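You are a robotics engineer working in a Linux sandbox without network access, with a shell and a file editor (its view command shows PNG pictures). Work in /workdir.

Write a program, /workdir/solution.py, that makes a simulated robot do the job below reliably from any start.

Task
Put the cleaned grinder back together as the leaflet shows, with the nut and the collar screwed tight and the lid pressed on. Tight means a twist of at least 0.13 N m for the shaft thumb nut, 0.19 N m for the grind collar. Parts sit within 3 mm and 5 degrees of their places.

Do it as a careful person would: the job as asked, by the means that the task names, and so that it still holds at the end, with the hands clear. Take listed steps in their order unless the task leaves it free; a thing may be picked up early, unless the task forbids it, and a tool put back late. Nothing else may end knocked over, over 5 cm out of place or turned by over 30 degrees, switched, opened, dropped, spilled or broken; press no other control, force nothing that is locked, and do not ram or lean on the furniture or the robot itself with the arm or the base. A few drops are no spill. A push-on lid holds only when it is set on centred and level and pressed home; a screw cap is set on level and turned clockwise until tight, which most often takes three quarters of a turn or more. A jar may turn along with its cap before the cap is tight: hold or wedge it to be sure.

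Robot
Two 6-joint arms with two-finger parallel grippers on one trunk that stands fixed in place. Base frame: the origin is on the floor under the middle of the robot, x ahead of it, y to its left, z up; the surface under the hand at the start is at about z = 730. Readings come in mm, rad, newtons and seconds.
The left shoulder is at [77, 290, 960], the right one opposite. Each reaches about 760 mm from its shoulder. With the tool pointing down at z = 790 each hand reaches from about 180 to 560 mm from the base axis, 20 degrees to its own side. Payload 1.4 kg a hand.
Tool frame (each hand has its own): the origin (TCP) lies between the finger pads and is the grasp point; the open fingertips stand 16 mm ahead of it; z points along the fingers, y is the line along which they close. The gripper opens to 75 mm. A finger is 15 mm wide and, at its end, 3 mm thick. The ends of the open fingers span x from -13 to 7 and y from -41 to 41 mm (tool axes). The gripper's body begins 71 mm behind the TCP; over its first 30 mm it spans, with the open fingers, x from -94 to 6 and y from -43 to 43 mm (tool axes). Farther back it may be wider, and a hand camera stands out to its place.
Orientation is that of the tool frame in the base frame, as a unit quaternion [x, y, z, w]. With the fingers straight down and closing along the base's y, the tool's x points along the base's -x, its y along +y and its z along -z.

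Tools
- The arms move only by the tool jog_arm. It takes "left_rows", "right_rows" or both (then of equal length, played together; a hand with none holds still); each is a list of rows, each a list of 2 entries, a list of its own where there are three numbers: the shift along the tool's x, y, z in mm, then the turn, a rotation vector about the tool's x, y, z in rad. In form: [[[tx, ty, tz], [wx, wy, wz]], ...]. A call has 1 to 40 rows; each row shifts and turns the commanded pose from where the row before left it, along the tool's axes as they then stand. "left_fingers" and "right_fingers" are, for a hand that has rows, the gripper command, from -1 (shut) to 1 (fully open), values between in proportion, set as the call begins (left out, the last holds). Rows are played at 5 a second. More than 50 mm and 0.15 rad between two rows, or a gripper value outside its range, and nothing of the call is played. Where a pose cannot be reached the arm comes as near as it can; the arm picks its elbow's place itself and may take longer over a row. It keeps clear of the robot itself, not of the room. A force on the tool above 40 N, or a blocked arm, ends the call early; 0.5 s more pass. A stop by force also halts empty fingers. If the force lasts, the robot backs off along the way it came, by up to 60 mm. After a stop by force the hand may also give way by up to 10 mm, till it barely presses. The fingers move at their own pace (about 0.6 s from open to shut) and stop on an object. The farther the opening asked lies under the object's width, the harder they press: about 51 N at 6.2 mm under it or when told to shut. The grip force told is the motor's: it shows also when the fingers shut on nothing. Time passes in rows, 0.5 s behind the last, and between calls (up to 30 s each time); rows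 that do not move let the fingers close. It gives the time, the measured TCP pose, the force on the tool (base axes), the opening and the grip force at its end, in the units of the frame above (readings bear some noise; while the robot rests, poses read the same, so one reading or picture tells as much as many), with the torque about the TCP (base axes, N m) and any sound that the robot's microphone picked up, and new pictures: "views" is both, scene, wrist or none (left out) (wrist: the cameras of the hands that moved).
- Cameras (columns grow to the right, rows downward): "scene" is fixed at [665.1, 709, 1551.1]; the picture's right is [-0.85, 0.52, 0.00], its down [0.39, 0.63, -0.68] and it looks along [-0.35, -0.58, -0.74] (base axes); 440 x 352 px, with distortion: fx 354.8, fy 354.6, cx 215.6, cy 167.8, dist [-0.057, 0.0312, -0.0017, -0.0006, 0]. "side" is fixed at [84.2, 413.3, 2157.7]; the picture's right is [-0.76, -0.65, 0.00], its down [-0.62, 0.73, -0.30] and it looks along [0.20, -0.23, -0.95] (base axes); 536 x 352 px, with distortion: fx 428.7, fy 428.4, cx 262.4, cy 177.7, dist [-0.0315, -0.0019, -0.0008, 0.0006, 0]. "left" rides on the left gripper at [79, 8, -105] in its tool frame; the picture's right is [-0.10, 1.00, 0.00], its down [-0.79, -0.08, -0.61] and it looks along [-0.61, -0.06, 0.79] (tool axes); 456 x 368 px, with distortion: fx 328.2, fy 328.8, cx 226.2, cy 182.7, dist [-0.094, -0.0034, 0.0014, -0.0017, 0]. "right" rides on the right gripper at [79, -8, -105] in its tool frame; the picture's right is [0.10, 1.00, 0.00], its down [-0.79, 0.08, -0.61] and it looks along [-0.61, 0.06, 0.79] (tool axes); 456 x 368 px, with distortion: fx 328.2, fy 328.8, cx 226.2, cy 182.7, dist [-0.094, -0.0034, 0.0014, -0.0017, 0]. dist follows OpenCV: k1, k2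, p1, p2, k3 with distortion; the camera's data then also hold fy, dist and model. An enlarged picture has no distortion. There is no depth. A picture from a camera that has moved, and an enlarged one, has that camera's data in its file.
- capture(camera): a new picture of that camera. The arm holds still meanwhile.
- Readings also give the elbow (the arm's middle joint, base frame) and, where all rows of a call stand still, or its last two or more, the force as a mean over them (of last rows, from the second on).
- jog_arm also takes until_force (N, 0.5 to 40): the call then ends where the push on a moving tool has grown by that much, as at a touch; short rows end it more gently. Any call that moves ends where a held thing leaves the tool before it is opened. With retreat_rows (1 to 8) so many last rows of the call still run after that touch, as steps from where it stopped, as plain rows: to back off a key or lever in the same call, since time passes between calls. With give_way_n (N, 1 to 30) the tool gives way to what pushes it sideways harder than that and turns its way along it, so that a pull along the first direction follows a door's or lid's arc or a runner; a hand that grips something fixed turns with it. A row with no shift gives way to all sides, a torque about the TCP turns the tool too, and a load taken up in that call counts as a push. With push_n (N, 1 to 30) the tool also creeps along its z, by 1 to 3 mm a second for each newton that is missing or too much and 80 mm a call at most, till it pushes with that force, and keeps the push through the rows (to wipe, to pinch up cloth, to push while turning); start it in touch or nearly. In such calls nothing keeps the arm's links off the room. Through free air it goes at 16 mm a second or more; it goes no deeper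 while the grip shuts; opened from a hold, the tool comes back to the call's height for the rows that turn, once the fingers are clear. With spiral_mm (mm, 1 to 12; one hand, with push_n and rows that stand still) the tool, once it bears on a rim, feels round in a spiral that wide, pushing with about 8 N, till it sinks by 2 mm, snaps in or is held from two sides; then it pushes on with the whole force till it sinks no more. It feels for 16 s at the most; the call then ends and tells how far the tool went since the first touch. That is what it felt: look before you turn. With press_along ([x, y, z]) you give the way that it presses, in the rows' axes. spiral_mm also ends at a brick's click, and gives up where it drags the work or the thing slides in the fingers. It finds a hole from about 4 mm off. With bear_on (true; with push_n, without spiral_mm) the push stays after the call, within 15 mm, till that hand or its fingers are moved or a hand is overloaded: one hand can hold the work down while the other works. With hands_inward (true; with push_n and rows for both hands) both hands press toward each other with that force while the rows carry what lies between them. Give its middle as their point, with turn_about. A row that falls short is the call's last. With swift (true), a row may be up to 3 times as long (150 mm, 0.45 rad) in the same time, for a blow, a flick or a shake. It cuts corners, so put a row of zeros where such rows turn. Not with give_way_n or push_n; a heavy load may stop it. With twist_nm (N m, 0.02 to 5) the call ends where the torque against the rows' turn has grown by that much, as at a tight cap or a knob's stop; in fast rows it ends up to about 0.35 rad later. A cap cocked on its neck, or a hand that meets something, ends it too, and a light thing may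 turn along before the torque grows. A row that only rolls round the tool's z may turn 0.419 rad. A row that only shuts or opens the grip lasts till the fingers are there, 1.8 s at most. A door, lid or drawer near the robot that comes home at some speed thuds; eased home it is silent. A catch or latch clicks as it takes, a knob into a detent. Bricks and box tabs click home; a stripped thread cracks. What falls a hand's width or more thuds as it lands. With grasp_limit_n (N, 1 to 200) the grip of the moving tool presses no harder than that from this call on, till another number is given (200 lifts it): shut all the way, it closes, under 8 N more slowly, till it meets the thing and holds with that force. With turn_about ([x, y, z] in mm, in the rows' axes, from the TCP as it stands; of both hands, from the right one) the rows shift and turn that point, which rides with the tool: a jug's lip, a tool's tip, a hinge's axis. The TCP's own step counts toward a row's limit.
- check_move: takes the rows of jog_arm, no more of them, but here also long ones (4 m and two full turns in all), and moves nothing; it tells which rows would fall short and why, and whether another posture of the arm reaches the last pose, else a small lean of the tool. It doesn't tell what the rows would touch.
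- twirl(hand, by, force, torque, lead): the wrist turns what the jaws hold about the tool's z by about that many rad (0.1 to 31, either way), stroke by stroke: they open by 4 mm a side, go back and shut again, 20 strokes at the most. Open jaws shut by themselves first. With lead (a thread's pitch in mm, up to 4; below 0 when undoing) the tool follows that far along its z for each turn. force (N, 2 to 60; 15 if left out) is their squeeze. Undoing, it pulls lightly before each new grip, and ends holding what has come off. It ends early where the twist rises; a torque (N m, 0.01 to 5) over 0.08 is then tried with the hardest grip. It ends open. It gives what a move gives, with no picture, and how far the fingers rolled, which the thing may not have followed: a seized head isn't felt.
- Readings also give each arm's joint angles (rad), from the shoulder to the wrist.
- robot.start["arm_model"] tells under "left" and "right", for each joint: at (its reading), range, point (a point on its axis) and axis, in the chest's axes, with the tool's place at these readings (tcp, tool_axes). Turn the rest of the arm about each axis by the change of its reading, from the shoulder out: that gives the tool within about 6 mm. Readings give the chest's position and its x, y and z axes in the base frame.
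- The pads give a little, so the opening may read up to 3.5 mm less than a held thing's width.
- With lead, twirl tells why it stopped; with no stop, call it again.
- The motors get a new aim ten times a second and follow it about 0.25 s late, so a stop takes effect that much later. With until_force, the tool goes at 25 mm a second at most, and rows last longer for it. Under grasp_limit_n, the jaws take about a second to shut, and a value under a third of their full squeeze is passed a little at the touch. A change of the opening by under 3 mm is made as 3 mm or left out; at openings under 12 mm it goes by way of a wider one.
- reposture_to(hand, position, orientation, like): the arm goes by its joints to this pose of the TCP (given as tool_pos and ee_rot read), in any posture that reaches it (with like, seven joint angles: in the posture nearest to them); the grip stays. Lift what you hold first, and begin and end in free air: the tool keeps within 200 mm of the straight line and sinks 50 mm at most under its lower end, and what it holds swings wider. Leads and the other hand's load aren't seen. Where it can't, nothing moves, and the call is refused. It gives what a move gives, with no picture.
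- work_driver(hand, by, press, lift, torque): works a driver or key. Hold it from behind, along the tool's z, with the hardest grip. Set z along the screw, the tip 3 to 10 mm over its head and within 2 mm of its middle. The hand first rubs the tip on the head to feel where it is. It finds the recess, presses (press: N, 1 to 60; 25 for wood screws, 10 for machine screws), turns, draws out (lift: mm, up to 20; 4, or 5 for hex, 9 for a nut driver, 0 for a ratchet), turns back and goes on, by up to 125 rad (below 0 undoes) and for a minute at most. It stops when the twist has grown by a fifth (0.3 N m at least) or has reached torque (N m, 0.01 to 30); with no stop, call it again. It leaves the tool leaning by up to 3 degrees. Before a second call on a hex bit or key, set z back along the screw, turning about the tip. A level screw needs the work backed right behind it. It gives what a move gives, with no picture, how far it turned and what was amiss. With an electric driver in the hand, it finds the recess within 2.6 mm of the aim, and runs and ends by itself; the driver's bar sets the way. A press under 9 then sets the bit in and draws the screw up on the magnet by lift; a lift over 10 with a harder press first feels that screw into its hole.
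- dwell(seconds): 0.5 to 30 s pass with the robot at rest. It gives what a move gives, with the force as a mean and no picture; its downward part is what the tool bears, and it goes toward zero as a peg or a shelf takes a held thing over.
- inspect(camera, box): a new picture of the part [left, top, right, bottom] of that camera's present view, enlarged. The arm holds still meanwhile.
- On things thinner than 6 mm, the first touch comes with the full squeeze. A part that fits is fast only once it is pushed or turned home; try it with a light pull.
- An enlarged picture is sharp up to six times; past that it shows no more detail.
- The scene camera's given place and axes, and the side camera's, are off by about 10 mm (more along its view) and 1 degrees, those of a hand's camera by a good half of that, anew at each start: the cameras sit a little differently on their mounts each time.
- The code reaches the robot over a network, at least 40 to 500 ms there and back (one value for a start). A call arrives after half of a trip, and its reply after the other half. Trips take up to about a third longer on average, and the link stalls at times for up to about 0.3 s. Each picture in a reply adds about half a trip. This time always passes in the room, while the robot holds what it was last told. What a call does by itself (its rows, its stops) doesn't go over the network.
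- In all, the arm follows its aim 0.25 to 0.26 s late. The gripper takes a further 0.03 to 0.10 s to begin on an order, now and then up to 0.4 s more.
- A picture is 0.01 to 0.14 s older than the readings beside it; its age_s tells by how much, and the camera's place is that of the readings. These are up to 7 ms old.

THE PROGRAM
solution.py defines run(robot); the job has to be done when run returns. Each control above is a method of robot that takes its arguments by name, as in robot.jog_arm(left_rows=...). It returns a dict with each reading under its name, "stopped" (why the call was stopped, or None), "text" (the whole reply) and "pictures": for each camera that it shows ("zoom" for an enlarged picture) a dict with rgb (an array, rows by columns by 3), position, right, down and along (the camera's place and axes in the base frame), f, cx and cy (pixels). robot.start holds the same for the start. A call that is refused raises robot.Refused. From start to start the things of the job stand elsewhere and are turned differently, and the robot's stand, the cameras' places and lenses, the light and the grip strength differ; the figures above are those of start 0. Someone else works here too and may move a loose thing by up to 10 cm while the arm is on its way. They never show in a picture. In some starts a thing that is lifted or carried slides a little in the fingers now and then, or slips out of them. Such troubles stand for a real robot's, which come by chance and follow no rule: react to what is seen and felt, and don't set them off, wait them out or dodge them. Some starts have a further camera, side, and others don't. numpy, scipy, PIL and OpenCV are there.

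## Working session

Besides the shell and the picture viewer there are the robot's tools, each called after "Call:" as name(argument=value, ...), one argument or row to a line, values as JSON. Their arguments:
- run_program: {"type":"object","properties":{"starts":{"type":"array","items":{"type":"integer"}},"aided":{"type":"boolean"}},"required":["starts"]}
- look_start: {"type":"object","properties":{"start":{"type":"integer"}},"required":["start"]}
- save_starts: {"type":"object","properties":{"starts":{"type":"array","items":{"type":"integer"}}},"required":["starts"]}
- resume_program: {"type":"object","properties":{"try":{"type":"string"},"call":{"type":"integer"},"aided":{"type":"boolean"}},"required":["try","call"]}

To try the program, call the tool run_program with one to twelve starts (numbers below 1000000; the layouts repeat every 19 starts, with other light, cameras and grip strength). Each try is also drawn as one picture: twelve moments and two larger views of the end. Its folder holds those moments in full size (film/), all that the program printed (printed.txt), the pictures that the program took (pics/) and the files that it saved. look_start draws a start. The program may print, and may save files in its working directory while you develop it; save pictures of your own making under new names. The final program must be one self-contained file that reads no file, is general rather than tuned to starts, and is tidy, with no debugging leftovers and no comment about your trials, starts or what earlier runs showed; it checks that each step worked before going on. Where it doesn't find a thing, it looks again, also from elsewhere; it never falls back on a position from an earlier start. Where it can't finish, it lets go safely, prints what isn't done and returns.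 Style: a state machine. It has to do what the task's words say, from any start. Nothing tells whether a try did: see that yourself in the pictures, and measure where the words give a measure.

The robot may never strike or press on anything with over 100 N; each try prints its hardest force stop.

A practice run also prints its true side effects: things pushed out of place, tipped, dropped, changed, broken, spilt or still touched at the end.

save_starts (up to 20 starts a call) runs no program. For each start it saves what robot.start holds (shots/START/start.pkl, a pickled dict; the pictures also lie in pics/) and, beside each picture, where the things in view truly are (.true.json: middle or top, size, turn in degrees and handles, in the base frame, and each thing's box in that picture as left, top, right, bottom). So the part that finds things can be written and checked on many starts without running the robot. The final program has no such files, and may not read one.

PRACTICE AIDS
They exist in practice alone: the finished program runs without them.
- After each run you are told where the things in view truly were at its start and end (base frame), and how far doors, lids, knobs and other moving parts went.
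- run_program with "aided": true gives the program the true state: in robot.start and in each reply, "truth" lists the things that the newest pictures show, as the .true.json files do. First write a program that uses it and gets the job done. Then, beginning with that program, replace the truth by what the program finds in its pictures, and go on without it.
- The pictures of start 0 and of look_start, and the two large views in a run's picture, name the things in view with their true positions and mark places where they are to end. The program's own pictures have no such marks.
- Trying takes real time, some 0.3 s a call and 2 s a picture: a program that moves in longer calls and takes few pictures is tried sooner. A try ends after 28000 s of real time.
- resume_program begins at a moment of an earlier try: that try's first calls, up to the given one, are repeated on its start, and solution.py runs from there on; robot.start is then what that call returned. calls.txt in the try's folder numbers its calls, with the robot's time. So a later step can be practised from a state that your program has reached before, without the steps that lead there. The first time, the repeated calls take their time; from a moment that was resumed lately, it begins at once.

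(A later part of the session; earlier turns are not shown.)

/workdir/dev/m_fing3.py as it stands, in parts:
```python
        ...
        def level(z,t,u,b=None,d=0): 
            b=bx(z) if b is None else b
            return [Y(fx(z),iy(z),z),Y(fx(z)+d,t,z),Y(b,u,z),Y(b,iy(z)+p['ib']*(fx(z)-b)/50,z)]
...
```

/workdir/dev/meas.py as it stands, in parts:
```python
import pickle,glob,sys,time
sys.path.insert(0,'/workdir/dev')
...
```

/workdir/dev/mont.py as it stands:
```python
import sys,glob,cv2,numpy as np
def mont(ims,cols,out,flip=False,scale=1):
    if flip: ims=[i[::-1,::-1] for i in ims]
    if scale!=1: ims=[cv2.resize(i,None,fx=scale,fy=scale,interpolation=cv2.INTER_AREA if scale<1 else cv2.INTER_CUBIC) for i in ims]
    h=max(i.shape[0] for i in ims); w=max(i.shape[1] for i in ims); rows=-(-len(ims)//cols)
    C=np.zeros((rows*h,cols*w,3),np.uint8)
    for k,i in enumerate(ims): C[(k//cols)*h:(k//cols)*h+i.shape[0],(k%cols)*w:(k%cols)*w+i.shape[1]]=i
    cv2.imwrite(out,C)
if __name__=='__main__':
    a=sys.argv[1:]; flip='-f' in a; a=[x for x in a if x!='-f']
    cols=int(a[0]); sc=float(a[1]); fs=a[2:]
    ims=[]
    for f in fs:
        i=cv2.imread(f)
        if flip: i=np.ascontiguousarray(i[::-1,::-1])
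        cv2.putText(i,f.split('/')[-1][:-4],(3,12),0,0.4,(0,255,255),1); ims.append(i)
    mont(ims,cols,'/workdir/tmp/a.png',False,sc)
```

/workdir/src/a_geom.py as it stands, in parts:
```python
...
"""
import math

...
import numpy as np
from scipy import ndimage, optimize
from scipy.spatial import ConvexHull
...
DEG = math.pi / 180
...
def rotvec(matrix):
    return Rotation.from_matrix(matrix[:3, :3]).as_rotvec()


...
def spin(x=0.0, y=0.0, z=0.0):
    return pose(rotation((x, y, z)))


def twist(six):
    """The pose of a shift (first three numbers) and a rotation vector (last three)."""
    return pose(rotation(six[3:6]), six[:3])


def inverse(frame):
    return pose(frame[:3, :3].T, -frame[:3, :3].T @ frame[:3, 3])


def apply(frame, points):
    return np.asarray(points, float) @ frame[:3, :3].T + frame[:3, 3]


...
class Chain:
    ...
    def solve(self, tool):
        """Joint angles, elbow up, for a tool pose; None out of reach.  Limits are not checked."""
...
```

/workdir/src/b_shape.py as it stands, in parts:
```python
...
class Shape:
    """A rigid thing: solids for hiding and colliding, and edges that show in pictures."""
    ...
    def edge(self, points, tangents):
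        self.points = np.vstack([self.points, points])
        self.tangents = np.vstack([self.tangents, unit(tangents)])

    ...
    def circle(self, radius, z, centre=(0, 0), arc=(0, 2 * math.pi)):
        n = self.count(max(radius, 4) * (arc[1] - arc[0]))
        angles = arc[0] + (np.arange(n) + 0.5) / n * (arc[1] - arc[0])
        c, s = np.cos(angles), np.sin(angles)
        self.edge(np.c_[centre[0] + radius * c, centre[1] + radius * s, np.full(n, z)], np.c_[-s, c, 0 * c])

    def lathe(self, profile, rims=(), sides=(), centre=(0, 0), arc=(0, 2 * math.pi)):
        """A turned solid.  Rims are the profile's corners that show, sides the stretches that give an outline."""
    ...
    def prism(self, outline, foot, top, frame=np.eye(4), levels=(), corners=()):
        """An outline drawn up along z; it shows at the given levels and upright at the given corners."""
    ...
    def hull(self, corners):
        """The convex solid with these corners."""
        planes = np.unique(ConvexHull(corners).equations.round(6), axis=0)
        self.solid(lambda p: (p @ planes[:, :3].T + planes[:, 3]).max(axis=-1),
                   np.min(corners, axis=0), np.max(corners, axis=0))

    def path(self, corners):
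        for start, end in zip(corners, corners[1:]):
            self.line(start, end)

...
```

View /workdir/tmp/a.png

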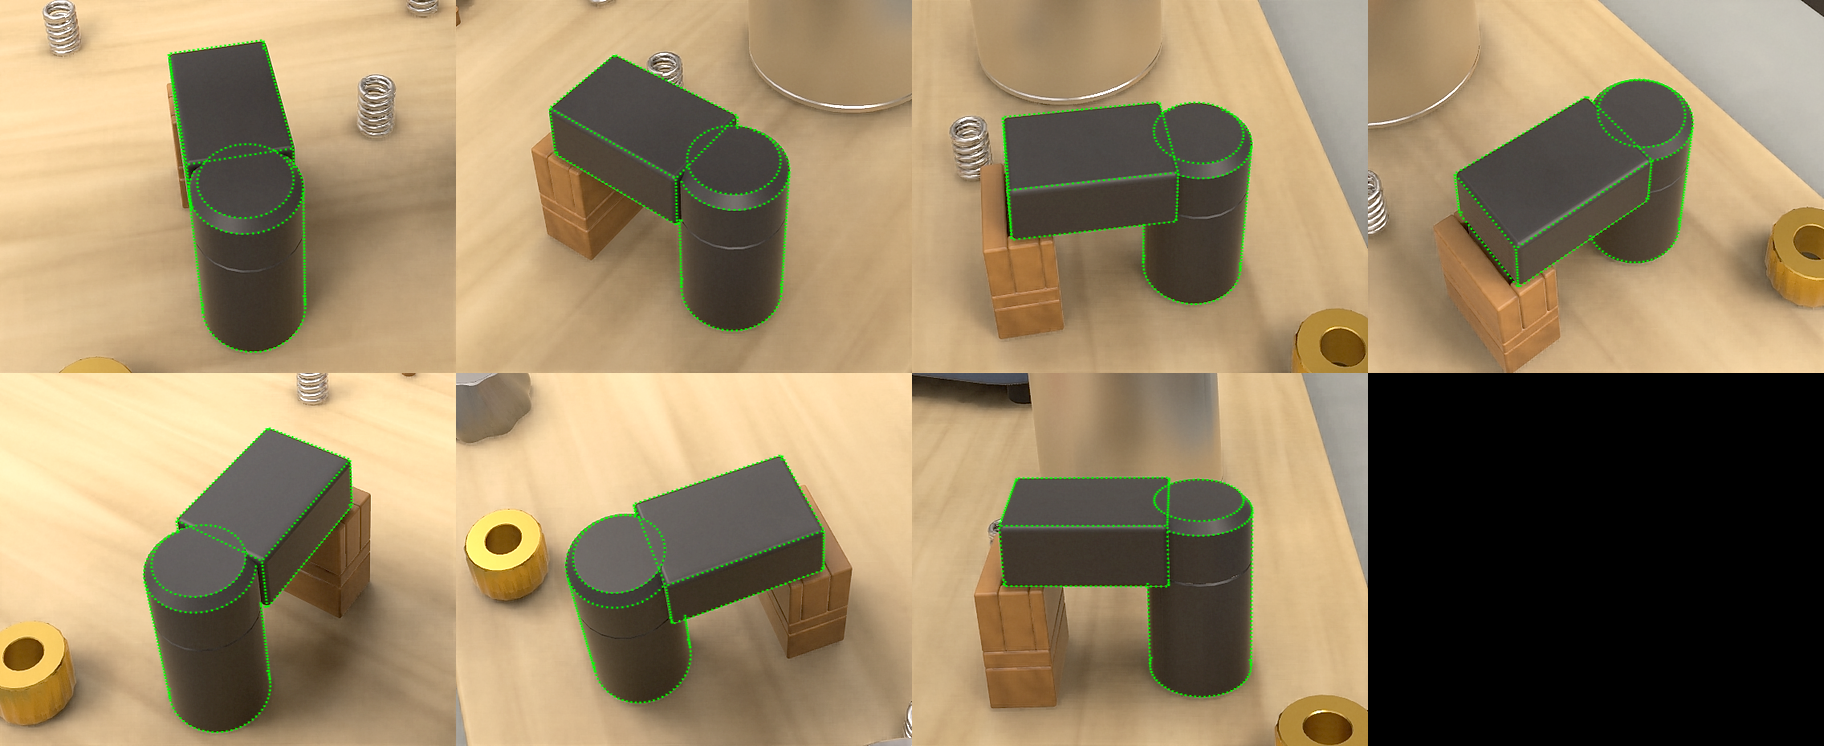

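```bash
cd /workdir; cat > src/c_models.py <<'E'


# ---------------------------------------------------------------- the hand, the grinder and its parts

TABLE, BOARD = 730.0, 740.0
TURN = 2 * math.pi

# Sections of a finger: z, front x, back x, and from half the opening out: pad, front edge, back edge.
FINGER = np.array([(16.0, 6.95, -3.3, -0.57, 2.8, 2.8), (-10.55, 7.0, -27.85, 0.89, 7.65, 6.6),
                   (-34.0, 7.2, -49.5, 2.18, 17.15, 14.1), (-52.4, 7.45, -70.0, 3.2, 24.6, 21.0),
                   (-70.2, 7.9, -85.0, 4.2, 24.0, 21.0)])
HAND_BALLS = np.array([(x, y, -86, 19) for x in (-80, -55, -30, -6) for y in (-44, -22, 0, 22, 44)] +
                      [(-44, 0, -115, 35), (-44, 0, -150, 35), (-85, 0, -118, 28),
                       (82, 0, -110, 28), (50, 0, -132, 16), (15, 0, -148, 16)], float)
PAD = np.array([2.0, 0.0, 12.0])


@functools.lru_cache(64)
def hand_shape(gap):
    """The gripper, with the edges that its own camera sees."""
    shape = Shape()
    for side in (1, -1):
        levels = [[(x, side * (gap / 2 + y), z) for x, y in ((front, pad), (front, thick), (back, thin), (back, pad))]
                  for z, front, back, pad, thick, thin in FINGER]
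        for lower, upper in zip(levels, levels[1:]):
            shape.hull(lower + upper)
        shape.path([level[1] for level in levels])
        shape.path([level[3] for level in levels[:3]])
        shape.edge(np.linspace(levels[0][0], levels[0][1], 8)[1:-1], [(0, 1, 0)] * 6)
    shape.box((-96, 11), (-62, 62), (-101, -66), shown=False)
    shape.lathe([(0, -200), (30, -200), (30, -101), (0, -101)], centre=(-44, 0))
    return shape


@functools.lru_cache(64)
def hand_balls(gap):
    """The gripper as balls (x, y, z, radius) for testing room; they grow with the distance from the tips."""
    balls = []
    for z in (16, 13, 10, 6, 2, -3, -9, -16, -24, -33, -43, -54, -66):
        front, back, pad, thick, thin = (np.interp(-z, -FINGER[:, 0], FINGER[:, k]) for k in range(1, 6))
        for share in np.linspace(0, 1, 2 + int((front - back) / (3.5 + 0.15 * (16 - z)))):
            for y in (pad, thick + share * (thin - thick)):
                balls += [(front + share * (back - front), side * (gap / 2 + y), z, 0.035 * (16 - z)) for side in (1, -1)]
    return np.vstack([balls, HAND_BALLS])


def turned(profile, sides=(), rims=None):
    shape = Shape(1.0)
    shape.lathe(profile, [i for i, (r, _) in enumerate(profile) if r] if rims is None else rims, sides)
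    return shape


def rounded(x, half_x, half_y, radius):
    """Outline of a rectangle with round corners whose middle is at (x, 0)."""
    return [(x + sx * (half_x - radius) + radius * math.cos(angle), sy * (half_y - radius) + radius * math.sin(angle))
            for k, (sx, sy) in enumerate(((1, 1), (-1, 1), (-1, -1), (1, -1)))
            for angle in np.linspace(k, k + 1, 5) * TURN / 4]


SLOTS = [TURN / 6, TURN / 2, -TURN / 6]


def body_shape():
    """Origin under the shaft, x toward the cup."""
    shape = Shape(1.5)
    floor, top, inner, outer = 129.3, 149.5, 29.7, 39.7
    shape.lathe([(0, floor), (4, floor), (4, 172.2), (3, 174), (0, 174)], (1, 2, 3), (1,))
    wall = [(inner, floor), (inner, top), (outer, top), (outer, floor)]
    for slot in SLOTS:
        arc = (slot + 17 * DEG, slot + 103 * DEG)
        shape.lathe(wall, (0, 1, 2), (2,), arc=arc)
        for angle in arc:
            shape.path(apply(spin(z=angle), [(r, 0, z) for r, z in wall + wall[:1]]))
        shape.lathe([(0, floor), (2.23, floor), (2.23, 137.7), (1.26, 138.7), (0, 138.7)], (1, 3), (1,),
                    centre=(35 * math.cos(slot), 35 * math.sin(slot)))
    shape.lathe([(0, 23.1), (42.4, 23.1), (42.4, 125.6), (41.3, 127), (41.3, floor), (0, floor)], (1, 2, 3, 4), (1,))
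    shape.box((39, 54.5), (-12, 12), (97.6, 115.4))
    shape.path([(45.5, -8.8, 115.4), (51.9, -8.8, 115.4), (51.9, 8.8, 115.4), (45.5, 8.8, 115.4), (45.5, -8.8, 115.4)])
    shape.lathe([(27.9, 23.1), (27.9, 25.1), (32.1, 25.1), (32.1, 23.1)], range(4), centre=(89.9, 0))
    shape.prism(rounded(38.7, 90, 55, 21.3), 8.5, 23.1, levels=(8.5, 23.1))
    shape.box((-40, 117), (-44, 44), (0, 8.5), shown=False)
    return shape


def chute_shape():
    """Origin in the spout's mouth, x away from the tower."""
    shape = turned([(8, 0), (11, 0), (11, 37.7), (9.2, 39.9), (0, 39.9), (0, 25), (8, 25)], (1,), (0, 1, 2))
    shape.circle(9.2, 39.9, arc=(-2.3, 2.3))
    shape.prism([(-6.3, -10.6), (-39.6, -10.6), (-39.6, 10.6), (-6.3, 10.6)], 26, 39.7, corners=range(4))
    for z in (26, 39.7):
        shape.path([(-6.3, -10.6, z), (-39.6, -10.6, z), (-39.6, 10.6, z), (-6.3, 10.6, z)])
    shape.box((-38.5, -33.5), (-8, 8), (13, 26))
    return shape


def sweeper_shape():
    shape = turned([(4.5, 0), (19.5, 0), (19.5, 2.6), (8.6, 2.6), (8.6, 12), (4.5, 12)], (3,))
    for k in range(3):
        shape.box((8.6, 19.2), (-0.85, 0.85), (2.6, 5.3), spin(z=k * TURN / 3))
    return shape


def carrier_shape():
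    shape = turned([(21.3, 0), (29, 0), (29, 24), (26.1, 24), (25, 22.7), (25, 6.9), (21.3, 6.9)], (1,))
    for k in range(3):
        shape.box((28.5, 39.3), (-5.4, 5.4), (9.2, 12.8), spin(z=k * TURN / 3))
    return shape


def guard_shape():
    shape = turned([(17.6, 0), (21.5, 0), (21.5, 6), (17.6, 6)])
    shape.lathe([(0, 0), (10.8, 0), (10.8, 6), (6.2, 6), (6.2, 28), (4.5, 30), (0, 30)], range(1, 6), (3,))
    for k in range(2):
        shape.box((10.8, 17.6), (-1.7, 1.7), (0, 6), spin(z=k * TURN / 2))
    return shape


def board_shape():
    """Origin in the middle of its top, y along its length."""
    shape = Shape(6.0)
    shape.prism(rounded(0, 160, 420, 12), TABLE - BOARD, 0, levels=(0,))
    return shape


SHAPES = {
    "body": body_shape(),
    "cup": turned([(0, 0), (26.5, 0), (26.5, 58), (24.3, 58), (24.3, 3.4), (0, 3.4)], (1,)),
    "chute": chute_shape(),
    "sweeper": sweeper_shape(),
    "cone": turned([(4.3, 0), (14.5, 0), (9.2, 17), (4.3, 17)], (1,)),
    "spacer": turned([(4.3, 0), (8, 0), (8, 4), (4.3, 4)], (1,)),
    "nut": turned([(4.3, 0), (9, 0), (9, 12), (4.3, 12)], (1,)),
    "spring": turned([(3.05, 0), (4.5, 0), (4.5, 14), (3.05, 14)], (1,)),
    "carrier": carrier_shape(),
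    "ring": turned([(17, 0), (23.5, 0), (23.5, 22), (20.3, 22)], (1,), (1, 2, 3)),
    "collar": turned([(40.5, 0), (43.5, 0), (43.5, 25.5), (27.7, 26.3), (27.7, 45), (22.2, 45), (22.2, 28),
                      (18.4, 28), (18.4, 24.6), (40.5, 24.6)], (1, 3)),
    "guard": guard_shape(),
    "hopper": turned([(18.7, 0), (22, 0), (22, 7), (28.5, 7), (28.5, 36), (25.8, 36), (25.8, 22), (18.7, 11.7)],
                     (3,), (0, 1, 3, 4, 5, 7)),
    "bellows": turned([(22.5, 0), (25, 0), (25, 6), (27.8, 6), (28, 38), (22.5, 38)], (3,), (0, 1, 3, 4, 5)),
    "lid": turned([(0, 0), (22, 0), (22, 7), (28.5, 7), (28.5, 16), (26.5, 18), (0, 18)], (3,), (1, 3, 4, 5)),
}
E
cat > src/e_belief.py <<'E'


# ---------------------------------------------------------------- what is known, and how well

def adjoint(frame):
    """Takes a small shift and turn in a frame's own axes to those of the frame that it is given in."""
    turn, place = frame[:3, :3], frame[:3, 3]
    result = np.zeros((6, 6))
    result[:3, :3] = result[3:, 3:] = turn
    result[:3, 3:] = np.cross(place, turn.T).T
    return result


def untwist(frame):
    return np.r_[frame[:3, 3], rotvec(frame)]


def variance(spread):
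    return np.diag(np.square(np.asarray(spread, float)))


class Belief:
    """One Kalman filter over the errors of both arms and cameras and the poses of all things."""

    def __init__(self):
        self.mean, self.cov = np.zeros(0), np.zeros((0, 0))

    def add(self, mean, spread):
        span = slice(len(self.mean), len(self.mean) + len(mean))
        self.mean, self.cov = np.r_[self.mean, mean], linalg.block_diag(self.cov, variance(spread))
        return span

    def rewrite(self, span, jacobian, noise):
        """The errors in a span become this mix of the present ones, with some fresh noise."""
        cross = jacobian @ self.cov
        own = cross @ jacobian.T + noise
        self.cov[span], self.cov[:, span] = cross, cross.T
        self.cov[span, span] = own

    def fade(self, span, kept, spread):
        """A drifting error keeps only a share of itself."""
        self.mean[span] *= kept
        self.rewrite(span, kept * np.eye(len(self.mean))[span], (1 - kept ** 2) * variance(spread))

    def constrain(self, jacobian, miss, spread):
        """Learn that a mix of the errors should grow by `miss`."""
        cross = jacobian @ self.cov
        gain = np.linalg.solve(cross @ jacobian.T + variance(spread), cross).T
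        self.mean = self.mean + gain @ miss
        self.cov = self.cov - gain @ cross

    def doubt(self, thing, origin):
        """Covariance of one pose as seen from another."""
        jacobian = thing.jacobian_from(origin)
        return jacobian @ self.cov @ jacobian.T

    def observe(self, thing, camera, seen, info, noise):
        """Take in a pose, seen from a camera, that was fitted under this filter's own prediction plus `noise`."""
        start = self.mean.copy()
        for _ in range(3):
            jacobian = thing.jacobian_from(camera)
            cross = jacobian @ self.cov
            total = cross @ jacobian.T + noise
            miss = untwist(inverse(thing.frame) @ camera.frame @ seen) + jacobian @ (self.mean - start)
            self.mean = start + cross.T @ np.linalg.solve(total, miss)
        cov = self.cov - cross.T @ np.linalg.solve(np.eye(6) + info @ total, info) @ cross
        self.cov = (cov + cov.T) / 2


class Thing:
    """Something with an uncertain pose, in the room or fixed to a holder."""

    def __init__(self, belief, kind, local, spread, holder=None):
        self.belief, self.kind, self.anchor, self.holder = belief, kind, local, holder
        self.span = belief.add(np.zeros(6), spread)

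    @property
    def shape(self):
        return SHAPES[self.kind]

    @property
    def local(self):
        return self.anchor @ twist(self.belief.mean[self.span])

    @property
    def frame(self):
        return self.holder.frame @ self.local if self.holder else self.local

    @property
    def middle(self):
        return apply(self.frame, (self.shape.low + self.shape.high) / 2)

    def jacobian(self):
        """How the pose, in its own axes, depends on the filter's errors."""
        result = np.eye(len(self.belief.mean))[self.span]
        return result + adjoint(inverse(self.local)) @ self.holder.jacobian() if self.holder else result

    def jacobian_from(self, origin):
        if origin is None:
            return self.jacobian()
        return self.jacobian() - adjoint(inverse(self.frame) @ origin.frame) @ origin.jacobian()

    def put(self, frame, spread, holder=None):
        """Forget the old pose for this one."""
        self.holder, self.anchor = holder, inverse(holder.frame) @ frame if holder else frame
        self.belief.mean[self.span] = 0
        self.belief.rewrite(self.span, np.zeros((6, len(self.belief.mean))), variance(spread))

    def hand_over(self, holder, spread):
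        """From now on it is fixed to another holder; it may have shifted by `spread` meanwhile."""
        frame, jacobian = self.frame, self.jacobian_from(holder)
        self.holder, self.anchor = holder, inverse(holder.frame) @ frame if holder else frame
        self.belief.mean[self.span] = 0
        self.belief.rewrite(self.span, jacobian, variance(spread))

    def loosen(self, spread):
        self.hand_over(self.holder, spread)
E
sed -i 's/^import math$/import functools\nimport math/; s/^from scipy import ndimage, optimize/from scipy import linalg, ndimage/' src/a_geom.py
sed -i 's/^import pickle,glob,sys,time$/import pickle,glob,sys,time\nfrom scipy import optimize/' dev/meas.py
grep -n "" runs/008_start7/printed.txt | grep -i -m6 "reach\|short" | cut -c1-600; python3 - <<'E'
import pickle
d=pickle.load(open('/workdir/shots/0/start.pkl','rb')); print(d.keys()); print({k:v for k,v in d['pictures']['left'].items() if k!='rgb'})
log=pickle.load(open('/workdir/runs/009_start4/log.pkl','rb')); print({k:v for k,v in log[1]['pic'].items() if k!='rgb'},log[1]['box'])
E
```

```text
3:RESYNC [ 181.18 -319.55  866.02] 97.07600754807785 1.0185690630408484 ["right hand out of reach, approached as far as the arm can: row 10 (row 10: the arm would meet the robot's body; short by 12.0 mm and 0.122 rad)", "right joints allow a turn about the tool's z of: [1.92, 0.0]"] None
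4:RESYNC [ 153.41 -281.68  857.45] 79.86139828368758 1.0797972789192423 ["right hand out of reach, approached as far as the arm can: row 1 (row 1: the arm would meet the robot's body; short by 8.0 mm and 0.105 rad)", "right joints allow a turn about the tool's z of: [1.92, 0.0]"] None
5:RESYNC [ 265.18 -396.55  869.02] 174.34581559384512 1.0321259112796524 ["right hand out of reach, approached as far as the arm can: row 1 (row 1: the arm would meet the robot's body; short by 22.0 mm and 0.122 rad)", "right joints allow a turn about the tool's z of: [1.92, 0.0]"] None
6:RESYNC [ 237.41 -358.68  860.45] 130.98262156948496 1.0797972789192416 ["right hand out of reach, approached as far as the arm can: row 1 (row 1: the arm would meet the robot's body; short by 15.0 mm and 0.122 rad)", "right joints allow a turn about the tool's z of: [1.92, 0.0]"] None
9:RESYNC [187.29 404.56 822.84] 7.885073900322217 0.3003089808090408 ["left hand out of reach, approached as far as the arm can: row 13 (row 13: the arm would meet the robot's body; short by 1.0 mm and 0.07 rad)", "left joints allow a turn about the tool's z of: [0.698, 0.0]"] None
10:RESYNC [417.64  76.28 839.09] 395.0613702279993 1.64492854314151 ["left hand out of reach, approached as far as the arm can: row 1 (row 1: the arm would meet the robot's body; short by 29.0 mm and 0.122 rad)", "left joints allow a turn about the tool's z of: [0.698, 0.0]"] None
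dict_keys(['stopped', 'text', 'time', 'left_tool_pos', 'left_ee_rot', 'left_contact_force', 'left_wrist_torque', 'left_finger_gap', 'left_grip_force', 'left_joint angles', 'left_elbow', 'right_tool_pos', 'right_ee_rot', 'right_contact_force', 'right_wrist_torque', 'right_finger_gap', 'right_grip_force', 'right_joint angles', 'right_elbow', 'chest position', 'chest axes', 'pictures', 'arm_model'])
{'position': array([ 224.4,  142.6, 1118.8]), 'right': array([0.0974, 0.9952, 0.0058]), 'down': array([ 0.798 , -0.0816,  0.5971]), 'along': array([ 0.5947, -0.0534, -0.8021]), 'f': 328.2, 'cx': 226.2, 'cy': 182.7, 'fy': 328.8, 'dist': array([-0.094 , -0.0034,  0.0014, -0.0017,  0.    ]), 'model': 'radial', 'age_s': 0.046}
{'position': array([ 249.4,  337.4, 1066.8]), 'right': array([ 9.760e-02,  9.953e-01, -1.000e-04]), 'down': array([ 0.7877, -0.0772,  0.6112]), 'along': array([ 0.6084, -0.0597, -0.7914]), 'f': 607.1, 'cx': 204.2, 'cy': 139.6, 'age_s': 0.048} [118, 110, 358, 304]
```

```bash
cd /workdir; ls; ls src dev runs; wc -l src/*.py; cat src/a_geom.py
```

```text
dev
pics
runs
shots
solution.py
src
start0
tmp
truth_all.txt
dev:
base0.py
e_fric.py
kin0.py
m_body.py
m_body2.py
m_body3.py
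m_body4.py
m_cal.py
m_cal2.py
m_cal3.py
m_cal4.py
m_chute.py
m_fing.py
m_fing2.py
m_fing3.py
m_fing4.py
m_parts.py
meas.py
mont.py
showlog.py
t.py
truth.py
wrap0.py
x0.py

runs:
002_start2
003_start0
004_start0
005_start11
006_start11
007_start7
008_start7
009_start4
010_start11
010_start18
011_start7

src:
a_geom.py
b_shape.py
c_models.py
d_vision.py
e_belief.py
  168 src/a_geom.py
  170 src/b_shape.py
  143 src/c_models.py
  196 src/d_vision.py
  117 src/e_belief.py
  794 total
"""Put the cleaned coffee grinder back together as its leaflet shows.

Lengths are in mm and angles in rad.  Poses are 4 x 4 matrices in the base frame.
"""
import functools
import math

import cv2
import numpy as np
from scipy import linalg, ndimage
from scipy.spatial import ConvexHull
from scipy.spatial.transform import Rotation

UP = np.array([0.0, 0.0, 1.0])
DEG = math.pi / 180


# ---------------------------------------------------------------- geometry

def rotation(vector):
    return cv2.Rodrigues(np.array(vector, float))[0]


def rotvec(matrix):
    return Rotation.from_matrix(matrix[:3, :3]).as_rotvec()


def pose(turn=None, place=(0, 0, 0)):
    result = np.eye(4)
    if turn is not None:
        result[:3, :3] = turn
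    result[:3, 3] = place
    return result


def shift(x=0.0, y=0.0, z=0.0):
    return pose(None, (x, y, z))


def spin(x=0.0, y=0.0, z=0.0):
    return pose(rotation((x, y, z)))


def twist(six):
    """The pose of a shift (first three numbers) and a rotation vector (last three)."""
    return pose(rotation(six[3:6]), six[:3])


def inverse(frame):
    return pose(frame[:3, :3].T, -frame[:3, :3].T @ frame[:3, 3])


def apply(frame, points):
    return np.asarray(points, float) @ frame[:3, :3].T + frame[:3, 3]


def norm(vector):
    return float(np.linalg.norm(vector))


def unit(vector):
    vector = np.asarray(vector, float)
    return vector / np.maximum(np.linalg.norm(vector, axis=-1, keepdims=True), 1e-12)


def wrap(angle, period=2 * math.pi):
    return (angle + period / 2) % period - period / 2


def angle_between(a, b):
    return math.atan2(norm(np.cross(a, b)), float(np.dot(a, b)))


def swing(a, b):
    """The least rotation that takes direction a to direction b."""
    axis = np.cross(a, b)
    if norm(axis) < 1e-9:
        axis = np.cross(a, np.roll(a, 1) + (0.1, 0.2, 0.3))
    return rotation(unit(axis) * angle_between(a, b))


def heading(vector):
    return math.atan2(vector[1], vector[0])


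def between(a, b, share):
    return pose(a[:3, :3] @ rotation(share * rotvec(a[:3, :3].T @ b[:3, :3])),
                a[:3, 3] + share * (b[:3, 3] - a[:3, 3]))


def gap_between(a, b):
    """Distance and angle from one pose to another."""
    return norm(a[:3, 3] - b[:3, 3]), norm(rotvec(a[:3, :3].T @ b[:3, :3]))


def hand_down(place, yaw=0.0, pitch=0.0):
    """Tool pose with the fingers down, the camera looking toward yaw, the tips leaning that way by pitch."""
    return shift(*place) @ spin(z=yaw) @ spin(y=math.pi - pitch)


# ---------------------------------------------------------------- arm kinematics

class Chain:
    """Forward and inverse kinematics of one arm, from the model that the robot tells."""

    JOINTS = [0, 1, 3, 4, 5, 6]
    REST = np.array([0, 0, math.pi / 2, 0, math.pi / 2, 0])

    def __init__(self, model, chest):
        points = np.array(model["point"], float)[self.JOINTS] + chest
        axes = unit(np.array(model["axis"], float)[self.JOINTS])
        tool = pose(np.array(model["tool_axes"]).T, np.array(model["tcp"]) + chest)
        self.points, self.axes, self.tool = points, axes, tool
        points, axes, tool = self.links(2 * self.REST - np.array(model["at"])[self.JOINTS])
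        self.points, self.axes = points, np.round(axes)
        self.points[:, 1] = points[0, 1]
        self.tool = pose(np.round(tool[:3, :3]), (tool[0, 3], points[0, 1], tool[2, 3]))
        self.limits = np.array(model["range"])[self.JOINTS]
        self.base = self.points[0]
        wrist = np.array([points[4, 0], self.base[1], points[5, 2]])
        self.wrist = apply(inverse(self.tool), wrist)
        self.upper = norm(self.points[2] - self.points[1])
        fore = self.points[3] - self.points[2]
        self.fore, self.crook = norm(fore), math.atan2(fore[2], fore[0])
        self.stub = wrist[0] - self.points[3, 0]

    def links(self, q):
        """Points and axes of the joints, and the tool's pose."""
        frame = np.eye(4)
        points, axes = np.zeros((6, 3)), np.zeros((6, 3))
        for i in range(6):
            points[i], axes[i] = apply(frame, self.points[i]), frame[:3, :3] @ self.axes[i]
            turn = rotation(self.axes[i] * (q[i] - self.REST[i]))
            frame = frame @ pose(turn, self.points[i] - turn @ self.points[i])
        return points, axes, frame @ self.tool

    def forward(self, q):
        return self.links(q)[2]

    def solve(self, tool):
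        """Joint angles, elbow up, for a tool pose; None out of reach.  Limits are not checked."""
        wrist = apply(tool, self.wrist)
        azimuth = heading(wrist - self.base)
        out = np.array([math.cos(azimuth), math.sin(azimuth), 0])
        side = np.array([-out[1], out[0], 0])
        along = tool[:3, 2]
        dip = math.atan2(-along[2], along @ out)
        reach = (wrist - self.base) @ out - (self.points[1, 0] - self.base[0]) - self.stub * math.cos(dip)
        rise = wrist[2] - self.points[1, 2] + self.stub * math.sin(dip)
        cosine = (reach ** 2 + rise ** 2 - self.upper ** 2 - self.fore ** 2) / (2 * self.upper * self.fore)
        if abs(cosine) > 1:
            return None
        bend = math.acos(cosine)
        shoulder = math.atan2(reach, rise) - math.atan2(self.fore * math.sin(bend),
                                                        self.upper + self.fore * math.cos(bend))
        elbow = bend + self.crook
        knuckle = out * math.sin(dip) + UP * math.cos(dip)
        roll = math.atan2(-tool[:3, 0] @ np.cross(along, knuckle), -tool[:3, 0] @ knuckle)
        return np.array([azimuth * self.axes[0, 2], shoulder, elbow, dip - shoulder - elbow + math.pi / 2,
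                         math.pi / 2 + math.asin(np.clip(along @ side, -1, 1)) * self.axes[4, 2],
                         roll * self.axes[5, 0]])

    def slack(self, q):
        """How far the joints stay from their limits and the elbow from being straight."""
        if q is None:
            return -1.0
        return float(min((q - self.limits[:, 0]).min(), (self.limits[:, 1] - q).min(),
                         (q[2] - self.crook - 0.2) / 2))
```

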